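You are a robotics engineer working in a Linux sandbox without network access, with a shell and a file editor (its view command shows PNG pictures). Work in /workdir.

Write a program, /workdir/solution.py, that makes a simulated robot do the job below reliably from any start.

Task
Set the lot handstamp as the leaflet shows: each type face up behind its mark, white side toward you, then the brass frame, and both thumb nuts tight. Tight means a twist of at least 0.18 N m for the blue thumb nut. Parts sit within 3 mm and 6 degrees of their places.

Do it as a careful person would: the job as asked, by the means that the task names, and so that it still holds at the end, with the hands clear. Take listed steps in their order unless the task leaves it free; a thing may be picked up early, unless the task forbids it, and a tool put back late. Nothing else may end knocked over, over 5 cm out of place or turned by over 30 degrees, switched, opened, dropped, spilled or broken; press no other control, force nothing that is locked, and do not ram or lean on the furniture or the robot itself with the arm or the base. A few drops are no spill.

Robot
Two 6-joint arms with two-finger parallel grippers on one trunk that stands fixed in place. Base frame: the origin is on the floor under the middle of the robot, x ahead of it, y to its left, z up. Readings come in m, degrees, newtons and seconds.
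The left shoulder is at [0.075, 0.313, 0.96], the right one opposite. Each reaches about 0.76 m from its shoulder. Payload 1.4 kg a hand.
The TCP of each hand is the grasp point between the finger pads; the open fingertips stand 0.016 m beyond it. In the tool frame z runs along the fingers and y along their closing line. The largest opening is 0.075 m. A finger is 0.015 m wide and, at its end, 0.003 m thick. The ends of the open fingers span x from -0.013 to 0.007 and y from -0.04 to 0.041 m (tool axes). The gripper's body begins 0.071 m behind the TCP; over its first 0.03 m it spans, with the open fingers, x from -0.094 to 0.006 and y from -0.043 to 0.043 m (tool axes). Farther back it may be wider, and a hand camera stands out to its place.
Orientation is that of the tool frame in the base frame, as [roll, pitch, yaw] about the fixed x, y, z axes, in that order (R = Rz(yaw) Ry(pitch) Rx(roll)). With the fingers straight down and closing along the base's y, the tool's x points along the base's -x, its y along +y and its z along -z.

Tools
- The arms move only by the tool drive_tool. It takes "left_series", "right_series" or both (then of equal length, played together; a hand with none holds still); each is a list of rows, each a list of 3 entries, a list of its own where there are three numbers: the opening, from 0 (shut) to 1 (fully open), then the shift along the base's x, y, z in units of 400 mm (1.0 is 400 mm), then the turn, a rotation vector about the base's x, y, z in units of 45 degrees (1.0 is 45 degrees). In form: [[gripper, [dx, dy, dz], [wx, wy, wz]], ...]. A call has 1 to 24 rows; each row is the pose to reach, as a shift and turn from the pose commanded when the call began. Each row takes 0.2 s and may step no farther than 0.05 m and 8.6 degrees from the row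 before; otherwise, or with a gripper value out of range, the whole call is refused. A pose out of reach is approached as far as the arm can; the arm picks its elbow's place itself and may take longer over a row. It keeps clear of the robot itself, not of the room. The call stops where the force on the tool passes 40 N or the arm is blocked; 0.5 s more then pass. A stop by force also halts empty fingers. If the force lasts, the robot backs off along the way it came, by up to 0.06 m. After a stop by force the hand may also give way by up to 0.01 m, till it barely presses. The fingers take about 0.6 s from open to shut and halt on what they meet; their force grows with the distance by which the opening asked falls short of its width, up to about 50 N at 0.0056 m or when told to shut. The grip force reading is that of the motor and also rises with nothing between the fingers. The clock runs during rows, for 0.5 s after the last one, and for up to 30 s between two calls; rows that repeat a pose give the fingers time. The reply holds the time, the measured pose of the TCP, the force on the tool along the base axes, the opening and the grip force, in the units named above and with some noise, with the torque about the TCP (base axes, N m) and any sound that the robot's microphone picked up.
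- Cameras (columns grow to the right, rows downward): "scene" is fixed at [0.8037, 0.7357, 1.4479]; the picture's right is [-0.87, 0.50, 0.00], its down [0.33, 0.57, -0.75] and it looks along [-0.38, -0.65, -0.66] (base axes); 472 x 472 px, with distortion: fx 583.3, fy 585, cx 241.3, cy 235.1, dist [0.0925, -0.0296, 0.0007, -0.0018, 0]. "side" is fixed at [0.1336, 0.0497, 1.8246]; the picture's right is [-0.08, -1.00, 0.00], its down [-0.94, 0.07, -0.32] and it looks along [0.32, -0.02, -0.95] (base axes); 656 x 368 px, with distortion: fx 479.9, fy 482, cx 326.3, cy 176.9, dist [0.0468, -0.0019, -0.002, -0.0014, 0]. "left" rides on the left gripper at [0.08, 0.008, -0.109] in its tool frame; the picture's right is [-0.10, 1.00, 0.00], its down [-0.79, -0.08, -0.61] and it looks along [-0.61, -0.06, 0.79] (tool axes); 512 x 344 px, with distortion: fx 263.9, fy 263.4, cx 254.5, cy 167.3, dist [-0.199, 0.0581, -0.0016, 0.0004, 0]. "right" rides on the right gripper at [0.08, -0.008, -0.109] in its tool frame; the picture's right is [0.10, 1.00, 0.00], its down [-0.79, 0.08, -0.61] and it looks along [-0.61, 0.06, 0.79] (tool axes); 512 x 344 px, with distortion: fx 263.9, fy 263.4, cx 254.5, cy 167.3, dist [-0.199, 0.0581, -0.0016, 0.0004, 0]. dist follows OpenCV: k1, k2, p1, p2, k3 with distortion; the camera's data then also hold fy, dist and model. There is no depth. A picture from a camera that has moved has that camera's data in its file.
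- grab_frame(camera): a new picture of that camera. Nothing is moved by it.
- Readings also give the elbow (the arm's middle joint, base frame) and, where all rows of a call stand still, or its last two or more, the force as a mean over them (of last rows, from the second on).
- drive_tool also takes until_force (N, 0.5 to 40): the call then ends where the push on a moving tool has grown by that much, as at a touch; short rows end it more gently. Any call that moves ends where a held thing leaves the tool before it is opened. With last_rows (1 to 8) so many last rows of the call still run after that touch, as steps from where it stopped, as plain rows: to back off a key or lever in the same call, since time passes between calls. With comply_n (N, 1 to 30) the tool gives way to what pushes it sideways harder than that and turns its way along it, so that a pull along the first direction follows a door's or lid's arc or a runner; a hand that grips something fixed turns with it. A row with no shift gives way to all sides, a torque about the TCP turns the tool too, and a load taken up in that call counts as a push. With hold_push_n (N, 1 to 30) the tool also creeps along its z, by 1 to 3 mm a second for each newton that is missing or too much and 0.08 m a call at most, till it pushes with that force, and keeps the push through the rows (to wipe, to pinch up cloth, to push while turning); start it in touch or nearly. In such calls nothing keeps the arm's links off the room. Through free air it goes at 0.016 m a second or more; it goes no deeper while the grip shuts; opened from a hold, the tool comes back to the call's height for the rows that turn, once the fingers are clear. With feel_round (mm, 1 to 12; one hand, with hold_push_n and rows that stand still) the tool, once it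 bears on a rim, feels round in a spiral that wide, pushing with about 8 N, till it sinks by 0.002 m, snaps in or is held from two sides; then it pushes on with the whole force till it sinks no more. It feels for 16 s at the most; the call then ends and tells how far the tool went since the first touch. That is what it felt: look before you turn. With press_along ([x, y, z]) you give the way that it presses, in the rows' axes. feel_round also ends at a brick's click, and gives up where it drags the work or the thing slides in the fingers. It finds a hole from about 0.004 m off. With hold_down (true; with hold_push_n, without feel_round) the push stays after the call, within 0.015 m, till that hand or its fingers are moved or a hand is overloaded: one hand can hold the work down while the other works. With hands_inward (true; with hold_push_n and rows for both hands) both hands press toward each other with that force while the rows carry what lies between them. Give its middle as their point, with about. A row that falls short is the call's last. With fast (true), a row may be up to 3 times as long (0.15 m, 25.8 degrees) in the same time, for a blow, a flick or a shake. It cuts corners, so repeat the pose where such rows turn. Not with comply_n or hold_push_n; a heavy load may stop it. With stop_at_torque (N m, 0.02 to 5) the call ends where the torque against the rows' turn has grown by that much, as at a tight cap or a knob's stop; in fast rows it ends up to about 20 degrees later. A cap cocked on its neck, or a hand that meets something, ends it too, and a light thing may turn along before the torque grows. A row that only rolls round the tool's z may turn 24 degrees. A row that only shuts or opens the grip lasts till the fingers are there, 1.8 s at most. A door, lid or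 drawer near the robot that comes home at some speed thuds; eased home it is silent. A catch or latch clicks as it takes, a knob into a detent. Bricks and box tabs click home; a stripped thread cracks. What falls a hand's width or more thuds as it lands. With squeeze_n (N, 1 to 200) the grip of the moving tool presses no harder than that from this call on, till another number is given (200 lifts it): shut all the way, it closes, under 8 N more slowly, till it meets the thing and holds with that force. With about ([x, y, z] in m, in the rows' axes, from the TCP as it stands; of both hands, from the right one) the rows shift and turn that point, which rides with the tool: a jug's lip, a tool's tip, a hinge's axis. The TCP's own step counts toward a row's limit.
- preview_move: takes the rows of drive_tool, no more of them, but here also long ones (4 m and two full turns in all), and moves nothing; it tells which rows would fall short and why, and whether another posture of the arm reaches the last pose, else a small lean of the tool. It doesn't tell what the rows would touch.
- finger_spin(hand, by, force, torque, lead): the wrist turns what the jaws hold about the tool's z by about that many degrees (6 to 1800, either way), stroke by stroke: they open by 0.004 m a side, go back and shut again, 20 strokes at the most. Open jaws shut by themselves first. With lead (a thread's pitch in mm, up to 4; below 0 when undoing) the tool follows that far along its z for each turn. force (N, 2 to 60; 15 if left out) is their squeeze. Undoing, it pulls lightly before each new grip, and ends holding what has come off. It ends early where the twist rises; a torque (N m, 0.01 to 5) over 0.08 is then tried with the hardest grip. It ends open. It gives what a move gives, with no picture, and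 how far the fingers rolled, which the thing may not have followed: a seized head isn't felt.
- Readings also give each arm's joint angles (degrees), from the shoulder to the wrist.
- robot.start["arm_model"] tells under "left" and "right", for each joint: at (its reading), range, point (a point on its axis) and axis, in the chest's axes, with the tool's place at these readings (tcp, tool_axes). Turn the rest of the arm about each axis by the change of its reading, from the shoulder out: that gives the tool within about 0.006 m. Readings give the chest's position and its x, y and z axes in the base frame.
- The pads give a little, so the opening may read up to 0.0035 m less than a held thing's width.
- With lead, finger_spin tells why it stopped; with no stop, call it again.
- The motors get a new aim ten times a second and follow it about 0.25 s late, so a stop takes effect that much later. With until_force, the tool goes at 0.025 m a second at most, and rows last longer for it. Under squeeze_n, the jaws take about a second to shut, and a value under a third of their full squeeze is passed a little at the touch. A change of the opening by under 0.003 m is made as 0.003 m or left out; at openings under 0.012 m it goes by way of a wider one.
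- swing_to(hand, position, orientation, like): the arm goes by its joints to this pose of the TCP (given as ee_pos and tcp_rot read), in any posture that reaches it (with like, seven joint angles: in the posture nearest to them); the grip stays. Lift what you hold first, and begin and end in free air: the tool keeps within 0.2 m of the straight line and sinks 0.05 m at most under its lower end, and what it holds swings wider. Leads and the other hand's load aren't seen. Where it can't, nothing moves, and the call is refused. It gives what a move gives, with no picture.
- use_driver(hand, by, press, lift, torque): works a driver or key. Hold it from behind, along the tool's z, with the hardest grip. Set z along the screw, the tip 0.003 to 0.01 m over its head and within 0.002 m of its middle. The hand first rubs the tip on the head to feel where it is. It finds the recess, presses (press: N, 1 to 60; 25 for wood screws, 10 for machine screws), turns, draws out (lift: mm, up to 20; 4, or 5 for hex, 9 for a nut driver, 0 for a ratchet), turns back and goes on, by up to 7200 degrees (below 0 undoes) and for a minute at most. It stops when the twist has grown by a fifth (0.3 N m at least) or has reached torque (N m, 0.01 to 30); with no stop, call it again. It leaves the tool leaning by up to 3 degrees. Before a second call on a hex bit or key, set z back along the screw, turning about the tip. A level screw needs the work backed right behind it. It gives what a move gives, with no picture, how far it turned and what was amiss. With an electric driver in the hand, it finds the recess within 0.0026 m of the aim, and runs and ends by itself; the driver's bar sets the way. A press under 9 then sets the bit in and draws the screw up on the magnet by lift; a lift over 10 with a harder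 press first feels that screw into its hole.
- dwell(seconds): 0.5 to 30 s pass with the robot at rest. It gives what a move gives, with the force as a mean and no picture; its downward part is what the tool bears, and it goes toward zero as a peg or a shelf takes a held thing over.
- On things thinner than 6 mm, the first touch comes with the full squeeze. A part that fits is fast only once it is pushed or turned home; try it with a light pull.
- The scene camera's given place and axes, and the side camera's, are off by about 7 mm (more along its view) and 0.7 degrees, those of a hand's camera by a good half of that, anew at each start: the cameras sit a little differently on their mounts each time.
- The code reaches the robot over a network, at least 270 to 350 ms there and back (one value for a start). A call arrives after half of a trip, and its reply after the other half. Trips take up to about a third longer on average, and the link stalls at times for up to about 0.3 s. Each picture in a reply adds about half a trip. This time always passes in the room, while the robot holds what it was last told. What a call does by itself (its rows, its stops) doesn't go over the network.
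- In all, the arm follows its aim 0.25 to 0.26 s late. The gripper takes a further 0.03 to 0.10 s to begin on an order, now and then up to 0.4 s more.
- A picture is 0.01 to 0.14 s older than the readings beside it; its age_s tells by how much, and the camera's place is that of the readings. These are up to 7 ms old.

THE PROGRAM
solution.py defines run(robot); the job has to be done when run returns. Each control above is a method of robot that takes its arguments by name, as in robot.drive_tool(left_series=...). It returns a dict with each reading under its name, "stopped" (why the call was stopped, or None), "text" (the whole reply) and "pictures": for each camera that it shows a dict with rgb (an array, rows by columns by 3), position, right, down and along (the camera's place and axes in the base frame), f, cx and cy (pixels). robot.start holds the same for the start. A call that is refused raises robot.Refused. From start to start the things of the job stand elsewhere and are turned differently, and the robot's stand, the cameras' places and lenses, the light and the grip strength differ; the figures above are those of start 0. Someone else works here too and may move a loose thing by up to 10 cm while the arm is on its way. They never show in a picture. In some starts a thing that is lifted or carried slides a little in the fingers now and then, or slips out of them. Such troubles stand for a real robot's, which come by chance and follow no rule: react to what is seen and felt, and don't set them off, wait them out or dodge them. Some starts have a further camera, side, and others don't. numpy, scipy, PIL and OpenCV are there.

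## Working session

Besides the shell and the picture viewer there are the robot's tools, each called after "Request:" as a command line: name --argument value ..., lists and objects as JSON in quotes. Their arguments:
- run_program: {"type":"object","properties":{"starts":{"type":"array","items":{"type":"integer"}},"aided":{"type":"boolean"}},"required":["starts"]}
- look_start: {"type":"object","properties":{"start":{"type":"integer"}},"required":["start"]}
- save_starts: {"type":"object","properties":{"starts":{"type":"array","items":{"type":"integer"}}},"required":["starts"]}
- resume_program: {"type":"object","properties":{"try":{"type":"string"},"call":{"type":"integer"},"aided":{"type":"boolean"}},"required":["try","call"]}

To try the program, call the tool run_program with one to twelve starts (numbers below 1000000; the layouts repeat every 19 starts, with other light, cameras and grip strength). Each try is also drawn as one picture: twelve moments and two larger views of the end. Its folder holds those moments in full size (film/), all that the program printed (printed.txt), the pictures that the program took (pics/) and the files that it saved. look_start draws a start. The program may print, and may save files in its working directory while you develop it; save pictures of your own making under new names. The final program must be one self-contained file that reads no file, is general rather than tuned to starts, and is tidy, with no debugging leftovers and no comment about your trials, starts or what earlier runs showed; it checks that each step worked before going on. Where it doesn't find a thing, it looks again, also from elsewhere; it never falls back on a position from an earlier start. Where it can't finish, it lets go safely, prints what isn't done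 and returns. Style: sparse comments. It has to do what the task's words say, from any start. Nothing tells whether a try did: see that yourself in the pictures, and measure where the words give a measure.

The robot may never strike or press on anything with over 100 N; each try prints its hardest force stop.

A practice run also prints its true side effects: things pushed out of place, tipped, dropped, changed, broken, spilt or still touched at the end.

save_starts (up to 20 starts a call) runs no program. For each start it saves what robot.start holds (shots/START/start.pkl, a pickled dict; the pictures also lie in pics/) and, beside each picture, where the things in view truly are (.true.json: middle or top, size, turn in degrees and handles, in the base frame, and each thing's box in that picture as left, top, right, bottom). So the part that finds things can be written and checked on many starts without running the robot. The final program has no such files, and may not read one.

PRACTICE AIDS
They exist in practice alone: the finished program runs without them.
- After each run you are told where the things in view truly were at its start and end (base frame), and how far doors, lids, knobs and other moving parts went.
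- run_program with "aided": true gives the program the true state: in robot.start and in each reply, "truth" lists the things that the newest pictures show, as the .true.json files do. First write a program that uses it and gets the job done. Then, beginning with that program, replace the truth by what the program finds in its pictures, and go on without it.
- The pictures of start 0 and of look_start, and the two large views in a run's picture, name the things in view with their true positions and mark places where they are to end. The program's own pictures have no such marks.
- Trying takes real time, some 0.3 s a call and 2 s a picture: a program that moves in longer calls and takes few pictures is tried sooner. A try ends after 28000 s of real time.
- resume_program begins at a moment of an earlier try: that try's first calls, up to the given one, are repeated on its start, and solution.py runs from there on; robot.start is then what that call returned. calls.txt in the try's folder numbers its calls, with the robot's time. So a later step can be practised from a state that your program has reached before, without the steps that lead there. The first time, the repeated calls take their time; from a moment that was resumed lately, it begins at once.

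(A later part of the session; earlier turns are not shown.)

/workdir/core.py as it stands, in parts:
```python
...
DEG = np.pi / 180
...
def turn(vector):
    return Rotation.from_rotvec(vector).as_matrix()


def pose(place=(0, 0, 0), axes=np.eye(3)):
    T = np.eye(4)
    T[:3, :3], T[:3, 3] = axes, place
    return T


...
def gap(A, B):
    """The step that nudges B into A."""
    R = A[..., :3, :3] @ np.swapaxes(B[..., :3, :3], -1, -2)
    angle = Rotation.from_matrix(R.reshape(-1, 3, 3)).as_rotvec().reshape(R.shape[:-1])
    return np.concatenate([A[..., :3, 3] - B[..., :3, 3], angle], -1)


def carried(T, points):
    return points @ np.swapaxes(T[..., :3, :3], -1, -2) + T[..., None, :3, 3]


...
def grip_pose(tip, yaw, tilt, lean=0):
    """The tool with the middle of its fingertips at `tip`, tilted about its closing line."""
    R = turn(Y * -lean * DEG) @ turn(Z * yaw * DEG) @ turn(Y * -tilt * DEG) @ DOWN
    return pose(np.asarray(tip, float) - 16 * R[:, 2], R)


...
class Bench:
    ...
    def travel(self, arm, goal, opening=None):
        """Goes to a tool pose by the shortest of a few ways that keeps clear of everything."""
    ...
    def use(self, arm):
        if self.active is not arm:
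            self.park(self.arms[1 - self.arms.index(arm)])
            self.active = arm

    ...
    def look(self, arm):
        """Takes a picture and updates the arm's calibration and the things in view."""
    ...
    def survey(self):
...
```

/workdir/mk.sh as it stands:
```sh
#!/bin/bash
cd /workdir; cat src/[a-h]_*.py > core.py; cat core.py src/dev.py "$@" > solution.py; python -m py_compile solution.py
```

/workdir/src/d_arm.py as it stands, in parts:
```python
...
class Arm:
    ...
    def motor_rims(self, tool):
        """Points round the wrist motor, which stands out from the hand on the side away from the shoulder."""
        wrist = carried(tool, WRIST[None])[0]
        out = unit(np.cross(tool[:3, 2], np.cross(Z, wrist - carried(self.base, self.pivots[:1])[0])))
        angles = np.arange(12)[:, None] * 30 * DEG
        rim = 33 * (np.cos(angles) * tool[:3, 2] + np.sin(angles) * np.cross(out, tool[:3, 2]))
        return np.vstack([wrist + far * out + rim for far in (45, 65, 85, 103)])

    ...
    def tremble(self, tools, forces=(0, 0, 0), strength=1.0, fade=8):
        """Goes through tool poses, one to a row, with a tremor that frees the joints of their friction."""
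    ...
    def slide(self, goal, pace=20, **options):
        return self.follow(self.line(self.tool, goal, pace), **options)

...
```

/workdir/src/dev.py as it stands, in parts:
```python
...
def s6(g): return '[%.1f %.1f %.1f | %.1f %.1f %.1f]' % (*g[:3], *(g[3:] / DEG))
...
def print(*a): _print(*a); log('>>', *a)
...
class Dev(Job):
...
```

View /workdir/tmp/m.jpg

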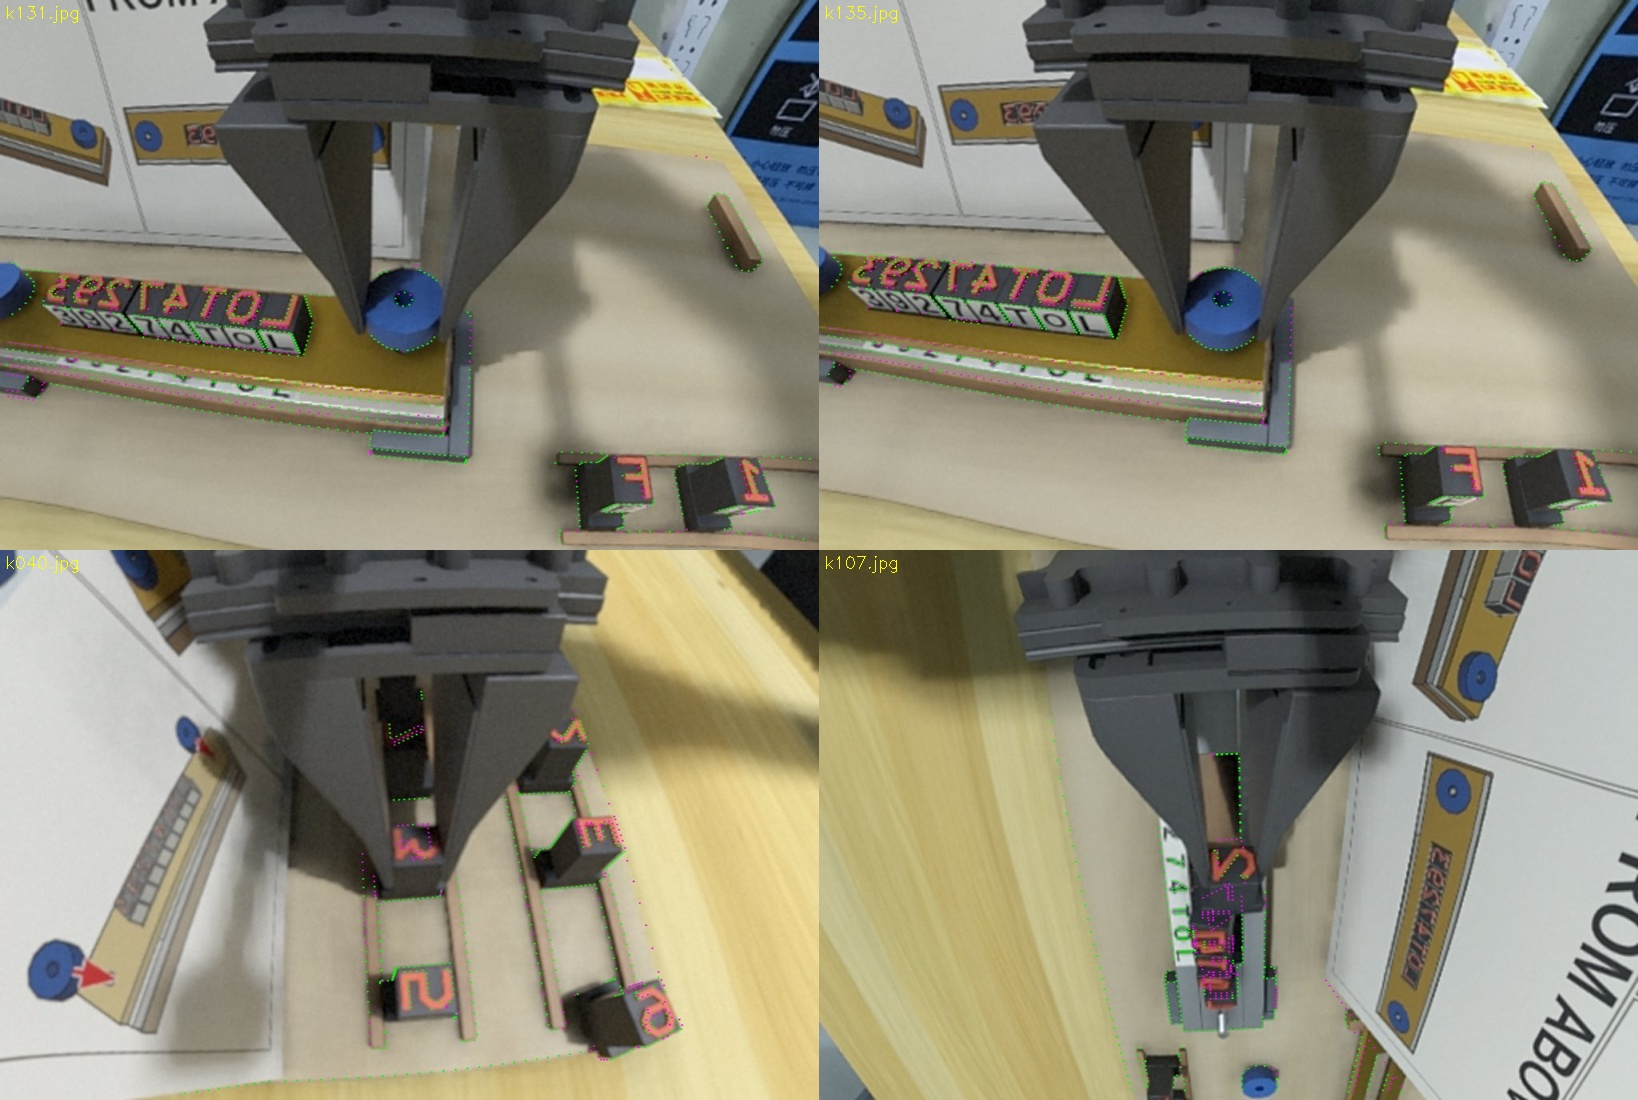

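```bash
cd /workdir && cat > src/x12.py <<'E'
def main(robot):
    job = Dev(robot); job.survey(); arm = job.arms[0]; job.use(arm)
    L = pose((66.5, 0, 2), turn(Y * 15 * DEG))
    for yaw, tilt, y, xs in ((-90, 0, 200, range(0, 46, 3)), (0, 0, 100, range(-50, 0, 3)), (-90, 30, 100, range(0, 46, 3))):
        job.travel(arm, grip_pose((xs[0] - 10, y, 60), yaw, tilt), 30); job.look(arm)
        for x in xs:
            goal = grip_pose((x, y, 60), yaw, tilt)
            arm.tremble([goal] * 2, strength=1.0, fade=4)
            with contextlib.suppress(Unseen): job.look(arm)
            q = carried(inv(L), arm.motor_rims(arm.tool)); miss = gap(arm.tool, goal)
            print(yaw, tilt, x, 'pen %.1f' % q[:, 0].max(), s6(miss), (arm.aim - arm.reading) / DEG, arm.reply['left_contact_force'])
            if norm(miss[3:]) > 3 * DEG or norm(miss[:3]) > 8: break
        arm.slide(grip_pose((xs[0] - 10, y, 60), yaw, tilt))
E
./mk.sh src/x12.py
```

```text
(no output)
```

Request:
run_program --starts '[112]' --aided true

```text
start 112: the program ran to its end; ended at 210 s after 134 calls; force stops 0; side effects: none; picture: runs/038_start112/film.png
truly, at the start (base frame, m): figure nine type middle [0.433, 0.355, 0.74], turned -90.0 degrees; figure two type middle [0.433, 0.267, 0.74], turned -90.0 degrees; letter l type middle [0.433, 0.223, 0.74], turned -90.0 degrees; figure three type middle [0.495, 0.311, 0.74], turned -90.0 degrees; figure seven type middle [0.495, 0.267, 0.74], turned -90.0 degrees; figure four type middle [0.495, 0.223, 0.74], turned -90.0 degrees; letter t type middle [0.433, -0.211, 0.74], turned -90.0 degrees; letter o type middle [0.433, -0.255, 0.74], turned -90.0 degrees; brass clamp frame middle [0.593, -0.163, 0.738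], turned -90.0 degrees; blue thumb nut middle [0.503, -0.145, 0.728], turned -90.0 degrees; blue thumb nut middle [0.503, -0.215, 0.728], turned -90.0 degrees; letter f type middle [0.433, -0.123, 0.74], turned -90.0 degrees; packing carton front flap middle [0.52, 0.515, 0.87], turned to 6.0 degrees (shut -90.0, open 60.0); figure one type middle [0.433, -0.167, 0.74], turned -90.0 degrees; handstamp block middle [0.478, 0.05, 0.744], turned -90.0 degrees; packing carton right flap middle [0.58, 0.43, 0.866], turned to 5.0 degrees (shut -90.0, open 60.0)
truly, at the end (base frame, m): figure nine type middle [0.433, 0.355, 0.74], turned -90.0 degrees; figure two type middle [0.433, 0.267, 0.74], turned -90.0 degrees; letter l type middle [0.433, 0.223, 0.74], turned -90.0 degrees; figure three type middle [0.495, 0.311, 0.74], turned -90.0 degrees; figure seven type middle [0.495, 0.267, 0.74], turned -90.0 degrees; figure four type middle [0.495, 0.223, 0.74], turned -90.0 degrees; letter t type middle [0.433, -0.211, 0.74], turned -90.0 degrees; letter o type middle [0.433, -0.255, 0.74], turned -90.0 degrees; brass clamp frame middle [0.593, -0.163, 0.738], turned -90.0 degrees; blue thumb nut middle [0.503, -0.145, 0.728], turned -90.0 degrees; blue thumb nut middle [0.503, -0.215, 0.728], turned -90.0 degrees; handstamp block middle [0.478, 0.05, 0.744], turned -90.0 degrees; stamp leaflet middle [0.61, 0.168, 0.867], turned -90.0 degrees; stamp board middle [0.544, 0.05, 0.722], turned -90.0 degrees; letter e type middle [0.433, 0.311, 0.74], turned -90.0 degrees; figure five type middle [0.495, 0.355, 0.74], turned -90.0 degrees
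truly, parts that move: packing carton front flap turns from -90 (shut) to 60 (open) degrees: 6 at the start, 6 to 6 on the way, 6 at the end; packing carton right flap turns from -90 (shut) to 60 (open) degrees: 5 at the start, 5 to 5 on the way, 5 at the end; packing carton left flap turns from -90 (shut) to 60 (open) degrees: 7 at the start, 7 to 7 on the way, 7 at the end
.8, 0.4]
0 0 -26 pen -2.0 [1.1 0.0 0.6 | -0.1 -0.3 0.1] [-0.   0.2 -0.1  0.3  0.  -0.1] [0.2, 0.4, -0.2]
0 0 -23 pen 1.3 [-0.3 -0.4 -1.3 | 0.1 0.1 -0.0] [-0.2 -0.2  0.   0.  -0.1 -0.1] [0.1, -0.2, 0.5]
0 0 -20 pen 3.0 [-1.8 -0.3 -2.1 | 0.2 0.1 -0.0] [-0.1  0.  -0.6  0.4 -0.1 -0.1] [0.3, -0.8, -0.4]
0 0 -17 pen 6.4 [-0.8 0.1 -2.3 | -0.0 -0.1 -0.1] [-0.   0.  -0.6  0.6  0.   0.1] [-1.4, -0.2, -0.3]
0 0 -14 pen 9.1 [-2.1 1.2 -1.4 | 0.1 0.3 -0.1] [ 0.   0.1 -0.5  0.1  0.   0.1] [-0.4, 0.0, 0.4]
0 0 -11 pen 11.9 [-0.3 0.7 -0.3 | -0.0 -0.2 0.1] [-0.   0.3 -0.6  0.4  0.  -0. ] [-0.8, 0.1, -0.1]
0 0 -8 pen 15.5 [-0.2 -0.1 -0.4 | 0.1 -0.0 -0.0] [ 0.  -0.  -0.   0.1 -0.1 -0. ] [-1.1, 0.0, 0.9]
0 0 -5 pen 18.7 [-0.8 0.1 -1.5 | 0.1 0.2 -0.1] [-0.  -0.1 -0.1 -0.  -0.   0.1] [-0.6, -0.3, 0.0]
0 0 -2 pen 19.5 [-3.2 -0.1 0.1 | 0.1 0.4 -0.2] [-0.1  0.3 -0.7 -0.   0.   0.1] [-2.9, 0.1, -0.1]
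-90 30 0 pen -19.4 [0.0 1.6 0.0 | 0.2 -0.1 -0.1] [-0.  -0.  -0.2 -0.  -0.1  0.2] [-0.2, 0.1, 0.3]
-90 30 3 pen -16.2 [-0.0 0.3 -0.7 | -0.0 -0.0 -0.1] [-0.   0.  -0.1  0.1  0.1  0.1] [0.3, 1.0, 0.1]
-90 30 6 pen -14.0 [-1.7 0.2 -1.3 | -0.1 0.2 -0.1] [ 0.1  0.  -0.4  0.1  0.1  0.2] [-0.5, 0.5, 0.7]
-90 30 9 pen -11.8 [-1.7 -0.2 -1.0 | -0.0 -0.0 -0.1] [-0.1  0.2 -0.7  0.5 -0.  -0. ] [-0.3, 0.6, -0.2]
-90 30 12 pen -8.2 [-2.4 -0.6 -2.3 | -0.0 0.3 -0.3] [-0.1  0.  -0.5  0.1  0.1  0.2] [0.0, -0.4, -0.2]
-90 30 15 pen -4.4 [-0.9 -1.4 -1.2 | 0.0 0.2 -0.1] [-0.2 -0.2  0.1  0.   0.1 -0.2] [0.1, 0.4, -0.1]
-90 30 18 pen -4.0 [-3.0 -0.9 0.1 | 0.0 0.2 -0.1] [-0.2  0.3 -0.7  0.4  0.  -0.2] [-1.5, 0.2, 0.3]
-90 30 21 pen 0.7 [-1.1 -1.1 -0.3 | -0.2 0.1 -0.2] [-0.1  0.1 -0.2 -0.1  0.1  0.1] [-1.4, 0.6, 1.0]
-90 30 24 pen 3.0 [-2.4 0.5 -1.6 | -0.1 0.2 -0.2] [ 0.   0.2 -0.7  0.3  0.1  0.2] [-0.6, -0.4, 0.1]
-90 30 27 pen 6.4 [-1.7 -0.2 -1.5 | 0.0 0.1 -0.2] [-0.1  0.1 -0.4  0.2  0.  -0. ] [0.0, -0.3, -0.1]
-90 30 30 pen 8.9 [-1.3 -0.5 -0.0 | -0.0 -0.0 -0.1] [-0.1  0.2 -0.5  0.2  0.   0.1] [-1.5, -0.4, -0.8]
-90 30 33 pen 11.7 [-1.9 -0.4 -1.4 | 0.0 0.0 -0.1] [-0.1  0.1 -0.6  0.4  0.  -0. ] [-1.6, -0.3, -0.4]
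-90 30 36 pen 15.2 [-0.3 0.0 -1.4 | 0.0 -0.3 -0.1] [-0.1  0.1 -0.6  0.7 -0.   0.1] [0.1, -0.8, -0.3]
-90 30 39 pen 17.4 [-1.0 -0.6 -1.0 | -0.0 -0.3 -0.1] [-0.1  0.4 -0.9  0.7 -0.   0. ] [-0.5, 0.0, -0.1]
-90 30 42 pen 19.8 [-1.0 -1.6 1.6 | -0.1 -0.2 -0.2] [-0.1  0.4 -0.5  0.3  0.1  0. ] [-3.2, 0.0, 1.6]
-90 30 45 pen 23.8 [-1.6 -1.7 -1.1 | -0.0 0.1 -0.2] [-0.2  0.1 -0.3  0.2  0.  -0.1] [0.5, -0.3, 0.4]
```

```bash
cd /workdir && wc -l src/*.py && cat mk.sh && cat src/a_geom.py src/b_model.py
```

```text
    86 src/a_geom.py
   251 src/b_model.py
   262 src/c_vision.py
   172 src/c_vision2.py
   290 src/d_arm.py
   131 src/dev.py
    74 src/e_plan.py
   351 src/f_bench.py
   546 src/g_job.py
    23 src/x1.py
    24 src/x10.py
     6 src/x11.py
    13 src/x12.py
    20 src/x2.py
    14 src/x3.py
    23 src/x4.py
    26 src/x5.py
    21 src/x6.py
    16 src/x7.py
     5 src/x8.py
    13 src/x9.py
  2367 total
#!/bin/bash
cd /workdir; cat src/[a-h]_*.py > core.py; cat core.py src/dev.py "$@" > solution.py; python -m py_compile solution.py
"""Sets the lot handstamp: eight types, the brass frame and two thumb nuts.

Lengths are in mm. The work frame lies on the stamp board under the middle of
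the block, with x away from the robot, y to its left and z up.
"""
import contextlib
import functools
import itertools
import operator

import cv2
import numpy as np
from numpy.linalg import inv, norm, solve
from scipy.optimize import linear_sum_assignment
from scipy.spatial.transform import Rotation

DEG = np.pi / 180
X, Y, Z = np.eye(3)
by_first = operator.itemgetter(0)


class Trouble(Exception):
    """A step did not work and has to be begun anew."""


class Unseen(Trouble):
    """A picture could not be made out."""


# ---------------------------------------------------------------- geometry

def turn(vector):
    return Rotation.from_rotvec(vector).as_matrix()


def pose(place=(0, 0, 0), axes=np.eye(3)):
    T = np.eye(4)
    T[:3, :3], T[:3, 3] = axes, place
    return T


def yawed(place, degrees):
    return pose(place, turn(Z * degrees * DEG))


def yaw_of(T):
    return np.arctan2(T[..., 1, 0], T[..., 0, 0]) / DEG


def shifted(T, shift):
    return pose(shift) @ T


def nudged(T, step):
    """T after a shift and a turn about its own origin, both in outer axes."""
    return pose(T[:3, 3] + step[:3], turn(step[3:]) @ T[:3, :3])


def gap(A, B):
    """The step that nudges B into A."""
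    R = A[..., :3, :3] @ np.swapaxes(B[..., :3, :3], -1, -2)
    angle = Rotation.from_matrix(R.reshape(-1, 3, 3)).as_rotvec().reshape(R.shape[:-1])
    return np.concatenate([A[..., :3, 3] - B[..., :3, 3], angle], -1)


def carried(T, points):
    return points @ np.swapaxes(T[..., :3, :3], -1, -2) + T[..., None, :3, 3]


def skew(v):
    return np.cross(np.eye(3), v)


def lever(arm):
    """Maps a step of one point to the step of a point rigidly `arm` away."""
    return np.block([[np.eye(3), -skew(arm)], [np.zeros((3, 3)), np.eye(3)]])


def spread(mm, degrees):
    return np.diag(np.r_[np.broadcast_to(mm, 3), np.broadcast_to(degrees, 3) * DEG] ** 2)


def unit(v):
    return v / (norm(v, axis=-1, keepdims=True) + 1e-12)


# ------------------------------------------------------------------- model

LINE = 'LOT47293'
PITCH, TYPE_WIDTH, SLOT_END = 14.2, 13.8, 56.8
SLOT_FLOOR, BLOCK_TOP, STUD_TOP, STUD_Y = 16.0, 25.0, 43.0, 94.0
TYPE_TOP, FACE, FRAME_THICK, NUT_THICK = 33.5, 34.7, 8.0, 13.0
TABLE = -12.0
RACKS = [(-45, 1), (17, 1), (-45, -1)]
RACK_PLACES = np.array([(x, side * y) for x, side in RACKS for y in (173, 217, 261, 305)], float)
LEVELS = (0, TABLE, 12, SLOT_FLOOR, BLOCK_TOP, BLOCK_TOP + FRAME_THICK)
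NUT, FRAME, UNREAD = 'thumb nut', 'brass frame', 'type ?'

# Strokes of the type faces, as (y, x) pairs.
GLYPHS = {
    'L': [[(-4.4, 6), (-4.4, -6), (4.4, -6)]],
    'O': [[(-2.2, 6), (2.2, 6), (4.4, 3.6), (4.4, -3.6), (2.2, -6), (-2.2, -6), (-4.4, -3.6),
           (-4.4, 3.6), (-2.2, 6)]],
    'T': [[(-4.4, 6), (4.4, 6)], [(0, 6), (0, -6)]],
    'E': [[(4.4, 6), (-4.4, 6), (-4.4, -6), (4.4, -6)], [(-4.4, 0), (2.4, 0)]],
    'F': [[(4.4, 6), (-4.4, 6), (-4.4, -6)], [(-4.4, 0), (2.4, 0)]],
    '1': [[(-3, 3.2), (0, 6), (0, -6)], [(-3.2, -6), (3.2, -6)]],
    '2': [[(-4.4, 3.5), (-2, 6), (2, 6), (4.4, 3.5), (3.5, 1), (-4.4, -6), (4.4, -6)]],
    '3': [[(-4.4, 6), (4.4, 6), (0, 1), (4.4, -1), (4.4, -4), (2.2, -6), (-4.4, -6)]],
    '4': [[(2.2, -6), (2.2, 6), (-4.4, -2.2), (4.4, -2.2)]],
    '5': [[(4.4, 6), (-4.4, 6), (-4.4, 0.8), (2.4, 0.8), (4.4, -1.2), (4.4, -4), (2.2, -6),
           (-4.4, -6)]],
    '7': [[(-4.4, 6), (4.4, 6), (-2, -6)]],
    '9': [[(4.4, 0), (-2.2, 0), (-4.4, 2), (-4.4, 4), (-2.2, 6), (2.2, 6), (4.4, 4), (4.4, -3),
           (1.5, -6), (-3, -6)]],
}

# Rough colours of upward faces and of flanks.
COLOURS = {
    'table': [(200, 175, 100), (200, 175, 100)], 'board': [(175, 167, 142), (135, 120, 85)],
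    'type': [(36, 38, 42), (28, 30, 33)], 'label': [(200, 200, 195), (200, 200, 195)],
    'red': [(200, 70, 45), (150, 45, 30)], 'metal': [(150, 155, 162), (125, 120, 95)],
    'wood': [(135, 100, 72), (115, 84, 55)], 'rail': [(160, 128, 95), (115, 88, 62)],
    'cradle': [(68, 76, 86), (25, 27, 30)], 'paper': [(215, 215, 212), (200, 202, 198)],
    'brass': [(140, 108, 22), (125, 85, 12)], 'nut': [(32, 64, 150), (26, 53, 125)],
    'hole': [(12, 24, 60), (12, 24, 60)], 'unsure': [(85, 92, 100), (85, 92, 100)],
}
MATERIALS = list(COLOURS)
TABLE_TOP, UNSURE, METAL, BLACK = (MATERIALS.index(m) for m in ('table', 'unsure', 'metal', 'type'))
LOG_COLOURS = np.log(np.array(list(COLOURS.values()), float))
CORNERS = np.array(list(itertools.product((-1, 1), repeat=3)), float)
BOX_EDGES = np.array([(i, j) for i in range(8) for j in range(i) if bin(i ^ j).count('1') == 1])


def box(xs, ys, zs, material='unsure', T=np.eye(4)):
    """A box from its spans; a single number stands for a span of plus and minus that."""
    spans = np.array([(-s, s) if np.isscalar(s) else s for s in (xs, ys, zs)], float)
    return T @ pose(spans.mean(1)), np.abs(np.diff(spans)[:, 0]) / 2, MATERIALS.index(material)


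def prism(radius, sides, zs, material, place=(0, 0, 0)):
    return [box(radius, radius * np.tan(np.pi / sides), zs, material, yawed(place, a))
            for a in np.arange(0, 180, 360 / sides)]


class Boxes:
    def __init__(self, boxes):
        self.T, self.half, self.material = (np.array(column) for column in zip(*boxes))

    def __len__(self):
        return len(self.T)

    def placed(self, T):
        return list(zip(T @ self.T, self.half, self.material))

    def around(self, point, reach):
        """The boxes near a point, and those that are large."""
        near = norm(np.maximum(np.abs(self.origins(point)) - self.half, 0), axis=1) < reach
        keep = near | (self.half.max(1) > 130)
        return Boxes(zip(self.T[keep], self.half[keep], self.material[keep]))

    def local(self, vectors):
        axes = self.T[:, :3, :3].transpose(1, 0, 2).reshape(3, -1).astype(np.float32)
        return (vectors.astype(np.float32) @ axes).reshape(len(vectors), len(self), 3)

    def origins(self, point):
        return np.einsum('mji,mj->mi', self.T[:, :3, :3], point - self.T[:, :3, 3]).astype(np.float32)

    def cast(self, origin, rays):
        """Range, box and outward normal of what each ray meets first."""
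        d = self.local(rays)
        rate = 1 / np.where(np.abs(d) < 1e-9, np.float32(1e-9), d)
        middle, reach = -self.origins(origin) * rate, np.abs(rate) * self.half.astype(np.float32)
        lo, hi = middle - reach, middle + reach
        enter = np.maximum(np.maximum(lo[..., 0], lo[..., 1]), lo[..., 2])
        leave = np.minimum(np.minimum(hi[..., 0], hi[..., 1]), hi[..., 2])
        enter = np.where((enter <= leave) & (enter > 0), enter, np.inf)
        each, first = np.arange(len(rays)), enter.argmin(1)
        axis = lo[each, first].argmax(1)
        return enter[each, first], first, -self.T[first, :3, axis] * np.sign(d[each, first, axis])[:, None]

    def distance(self, points):
        """Signed distance from each point to the nearest box."""
        d = np.abs(self.local(points) + self.origins(np.zeros(3))) - self.half.astype(np.float32)
        deepest = np.maximum(np.maximum(d[..., 0], d[..., 1]), d[..., 2])
        d = np.maximum(d, 0) ** 2
        return (np.sqrt(d[..., 0] + d[..., 1] + d[..., 2]) + np.minimum(deepest, 0)).min(1)

    def tops(self, points):
        """Height of the highest of these upright boxes under or over each point."""
        inside = (np.abs(self.local(points) + self.origins(np.zeros(3))) < self.half)[..., :2].all(-1)
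        return np.where(inside, self.T[:, 2, 3] + self.half[:, 2], -np.inf).max(1)

    def skin(self, spacing):
        """Points on the outside, their outward normals as long as their areas, and their materials."""
        rows = []
        for T, half, material in zip(self.T, self.half, self.material):
            counts = np.ceil(2 * half / spacing)
            axes = [(2 * np.arange(n) + 1 - n) * h / n for n, h in zip(counts, half)]
            for k, s in itertools.product(range(3), (-1, 1)):
                points = carried(T, np.array(list(itertools.product(*axes[:k], [s * half[k]], *axes[k + 1:]))))
                normal = s * T[:3, k] * np.prod(np.delete(2 * half / counts, k))
                rows += [(*point, *normal, material) for point in points]
        rows = np.array(rows)
        rows = rows[self.distance(rows[:, :3] + 0.1 * unit(rows[:, 3:6])) > 0.05]
        return rows[:, :3], rows[:, 3:6], rows[:, 6].astype(int)


class Body:
    """A rigid thing: how it looks, what it fills, and where it is believed to be."""

    def __init__(self, name, kind, looks, solid, T, doubt):
        self.name, self.kind = name, kind
        self.looks, self.solid = Boxes(looks), Boxes(solid)
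        self.T, self.doubt = T, doubt
        self.holder = None
        self.seated = self.sure = False
        self.visits = 0
        self.print_edges = np.empty((0, 2, 3))

    def skin(self):
        return self.looks.skin(5 if self.kind == 'frame' else 2.5)

    def outline(self):
        """Points along the edges, in the body's own frame."""
        ends = carried(self.solid.T, self.solid.half[:, None] * CORNERS)[:, BOX_EDGES].reshape(-1, 2, 3)
        points = np.vstack([np.linspace(a, b, int(norm(b - a) / 10) + 2) for a, b in ends])
        return points[np.unique(np.round(points / 4), axis=0, return_index=True)[1]]

    @property
    def middle(self):
        return carried(self.T, self.outline).mean(0)

    @property
    def standing_type(self):
        return self.kind == 'type' and self.T[2, 2] > 0.9

    def attitudes(self):
        """The ways it may lie, as poses over a point of the ground under its middle."""
        turns = [90 * X, -90 * X, 99.3 * Y, -99.3 * Y] if self.kind == 'type' else [0 * X]
        for R in (turn(vector * DEG) for vector in turns):
            points = self.outline @ R.T
            yield pose(-np.r_[(points.min(0) + points.max(0))[:2] / 2, points[:, 2].min()], R)


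def make_board():
    looks = [box((-200, 500), (-340, 800), (-50, TABLE), 'table'),
             box((-75.5, 207), 329, (TABLE, 0), 'board')]
    for s in (-1, 1):
        looks += [box(33.4, (s * 113.2, s * 120.8), (0, 10), 'cradle'),
                  box((85.5, 143.5), (s * 80 - 218, s * 80 - 208), (0, 12), 'rail')]
        looks += [box((k * 26, k * 33.4), (s * 83.3, s * 113.2), (0, 10), 'cradle') for k in (-1, 1)]
        looks += [box((x + s * 12.7, x + s * 17.8), (k * 158, k * 320), (0, 3), 'rail') for x, k in RACKS]
    carton = box((25, 400), (368, 800), (TABLE, 185))
    return Body('board', 'fixed', looks, looks + [carton], pose(), spread(0.01, 0.002))


def make_leaflet():
    sheet = box((0, 3), (-92, 328.5), (0, 297), 'paper', pose((66.5, 0, 2), turn(Y * 15 * DEG)))
    looks = [sheet, box((71.5, 200), (-92, 328.5), (0, 4)), box((65.5, 70.5), (-92, 328.5), (0, 0.7))]
    return Body('leaflet', 'fixed', looks, [sheet, box((110, 205), (-92, 328.5), (0, 170))],
                pose(), spread((0.7, 0.7, 0.3), 0.15))


def make_block():
    top = (SLOT_FLOOR, BLOCK_TOP - 0.2)
    solid = [box(24.5, 111.5, (0, SLOT_FLOOR), 'wood')]
    looks = [box((-22.8, -12.4), 57, (top[1], BLOCK_TOP), 'paper')]
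    for s in (-1, 1):
        solid += [box((s * 12.4, s * 24), 110.4, top, 'metal'),
                  box(12.4, (s * 56.8, s * 110.4), top, 'metal')]
        solid += prism(2.6, 8, (top[1], STUD_TOP), 'unsure', (0, s * STUD_Y, 0))
        looks += [box((s * 12.38, s * 12.4), 56.8, top, 'wood'), box(12.4, (s * 56.78, s * 56.8), top, 'wood')]
    return Body('block', 'fixed', solid + looks, solid, pose(), spread((0.5, 0.5, 0.05), (0.02, 0.02, 0.2)))


def make_type(glyph, T):
    foot = box(12, 6.9, (0, 9), 'type')
    looks = [foot, box(8, 6.9, (9, TYPE_TOP), 'type'), box((-8.15, -8), 6.1, (17.7, 32.4), 'label')]
    if glyph not in GLYPHS:
        looks.append(box(7, 5.4, (TYPE_TOP, 35.3)))
    for stroke in GLYPHS.get(glyph, []):
        for (y0, x0), (y1, x1) in zip(stroke, stroke[1:]):
            looks.append(box((-0.7, np.hypot(x1 - x0, y1 - y0) + 0.7), 0.9, (TYPE_TOP, 35.3), 'red',
                             yawed((x0, y0, 0), np.arctan2(y1 - y0, x1 - x0) / DEG)))
    solid = [foot, box(8, 6.9, (9, TYPE_TOP)), box(7, 5.4, (TYPE_TOP, 35.5))]
    return Body('type ' + glyph, 'type', looks, solid, T, spread((1.5, 1.5, 0.7), (1.5, 1.5, 3)))


def make_frame(T):
    solid = []
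    for s in (-1, 1):
        solid += [box((s * 9, s * 20), 110.4, (0, FRAME_THICK), 'brass'),
                  box(9, (s * 57.3, s * 110.4), (0, FRAME_THICK), 'brass')]
    return Body(FRAME, 'frame', solid, solid, T, spread((2, 2, 1), (1, 0.3, 1.5)))


def make_nut(T):
    solid = prism(13, 12, (3, NUT_THICK), 'nut') + prism(6, 8, (0, 3), 'unsure')
    looks = solid + prism(2.7, 8, (12, NUT_THICK + 0.02), 'hole')
    return Body(NUT, 'nut', looks, solid, T, spread((2, 2, 0.7), (1.5, 1.5, 5)))


# A finger's outline in the tool frame: x, thickness outward from its pad, z.
FINGER_OUTLINES = np.array([
    [(6.1, 24.8, -53.7), (5.9, 7.5, -11.5), (5.6, 2.9, 16.3), (4.2, 0.7, 17.6), (-7.3, 0, 14.5),
     (-44, 1.7, -28.2)],
    [(5.8, 23.1, -49.1), (5.6, 7.5, -11.4), (5.5, 2.6, 16.3), (4.6, 0.1, 16.5), (-8.1, -0.2, 13.8),
     (-43.9, 1.5, -28.4)]])
# Sections across a finger: z, least x, thickness.
FINGER_SECTIONS = np.array([(16, -6.5, 2.7), (-12, -30, 7.5), (-29, -44, 14.5), (-54, -66, 25),
                            (-71, -80, 25)], float)


def finger_points(opening, levels, spacing):
    points = []
    for z in levels:
        back, thick = (np.interp(-z, -FINGER_SECTIONS[:, 0], FINGER_SECTIONS[:, k]) for k in (1, 2))
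        for x in np.linspace(back, 6, int(np.ceil((6 - back) / spacing)) + 1):
            points += [(x, s * (opening / 2 + t), z) for s in (-1, 1) for t in (0, thick)]
    return np.array(points)


@functools.cache
def hand_balls(opening):
    """Centres and radii of balls that cover the hand, with more to spare farther from the tips."""
    tips = finger_points(opening, (16, 12, 8, 4, 0, -5, -10), 5)
    roots = finger_points(opening, (-18, -29, -42, -56), 14)
    palm = np.array(list(itertools.product(np.linspace(-84, -2, 5), np.linspace(-36, 36, 4), (-81, -95))))
    stalk = np.linspace((0, 0, -125), (80, 0, -112), 5)
    wrist = np.linspace((-44, 0, -125), (-44, 0, -240), 5)
    parts = (tips, 0), (roots, 3), (palm, 14), (stalk, 24), (wrist, 44)
    return np.vstack([p for p, _ in parts]), np.concatenate([np.full(len(p), r) for p, r in parts])
```

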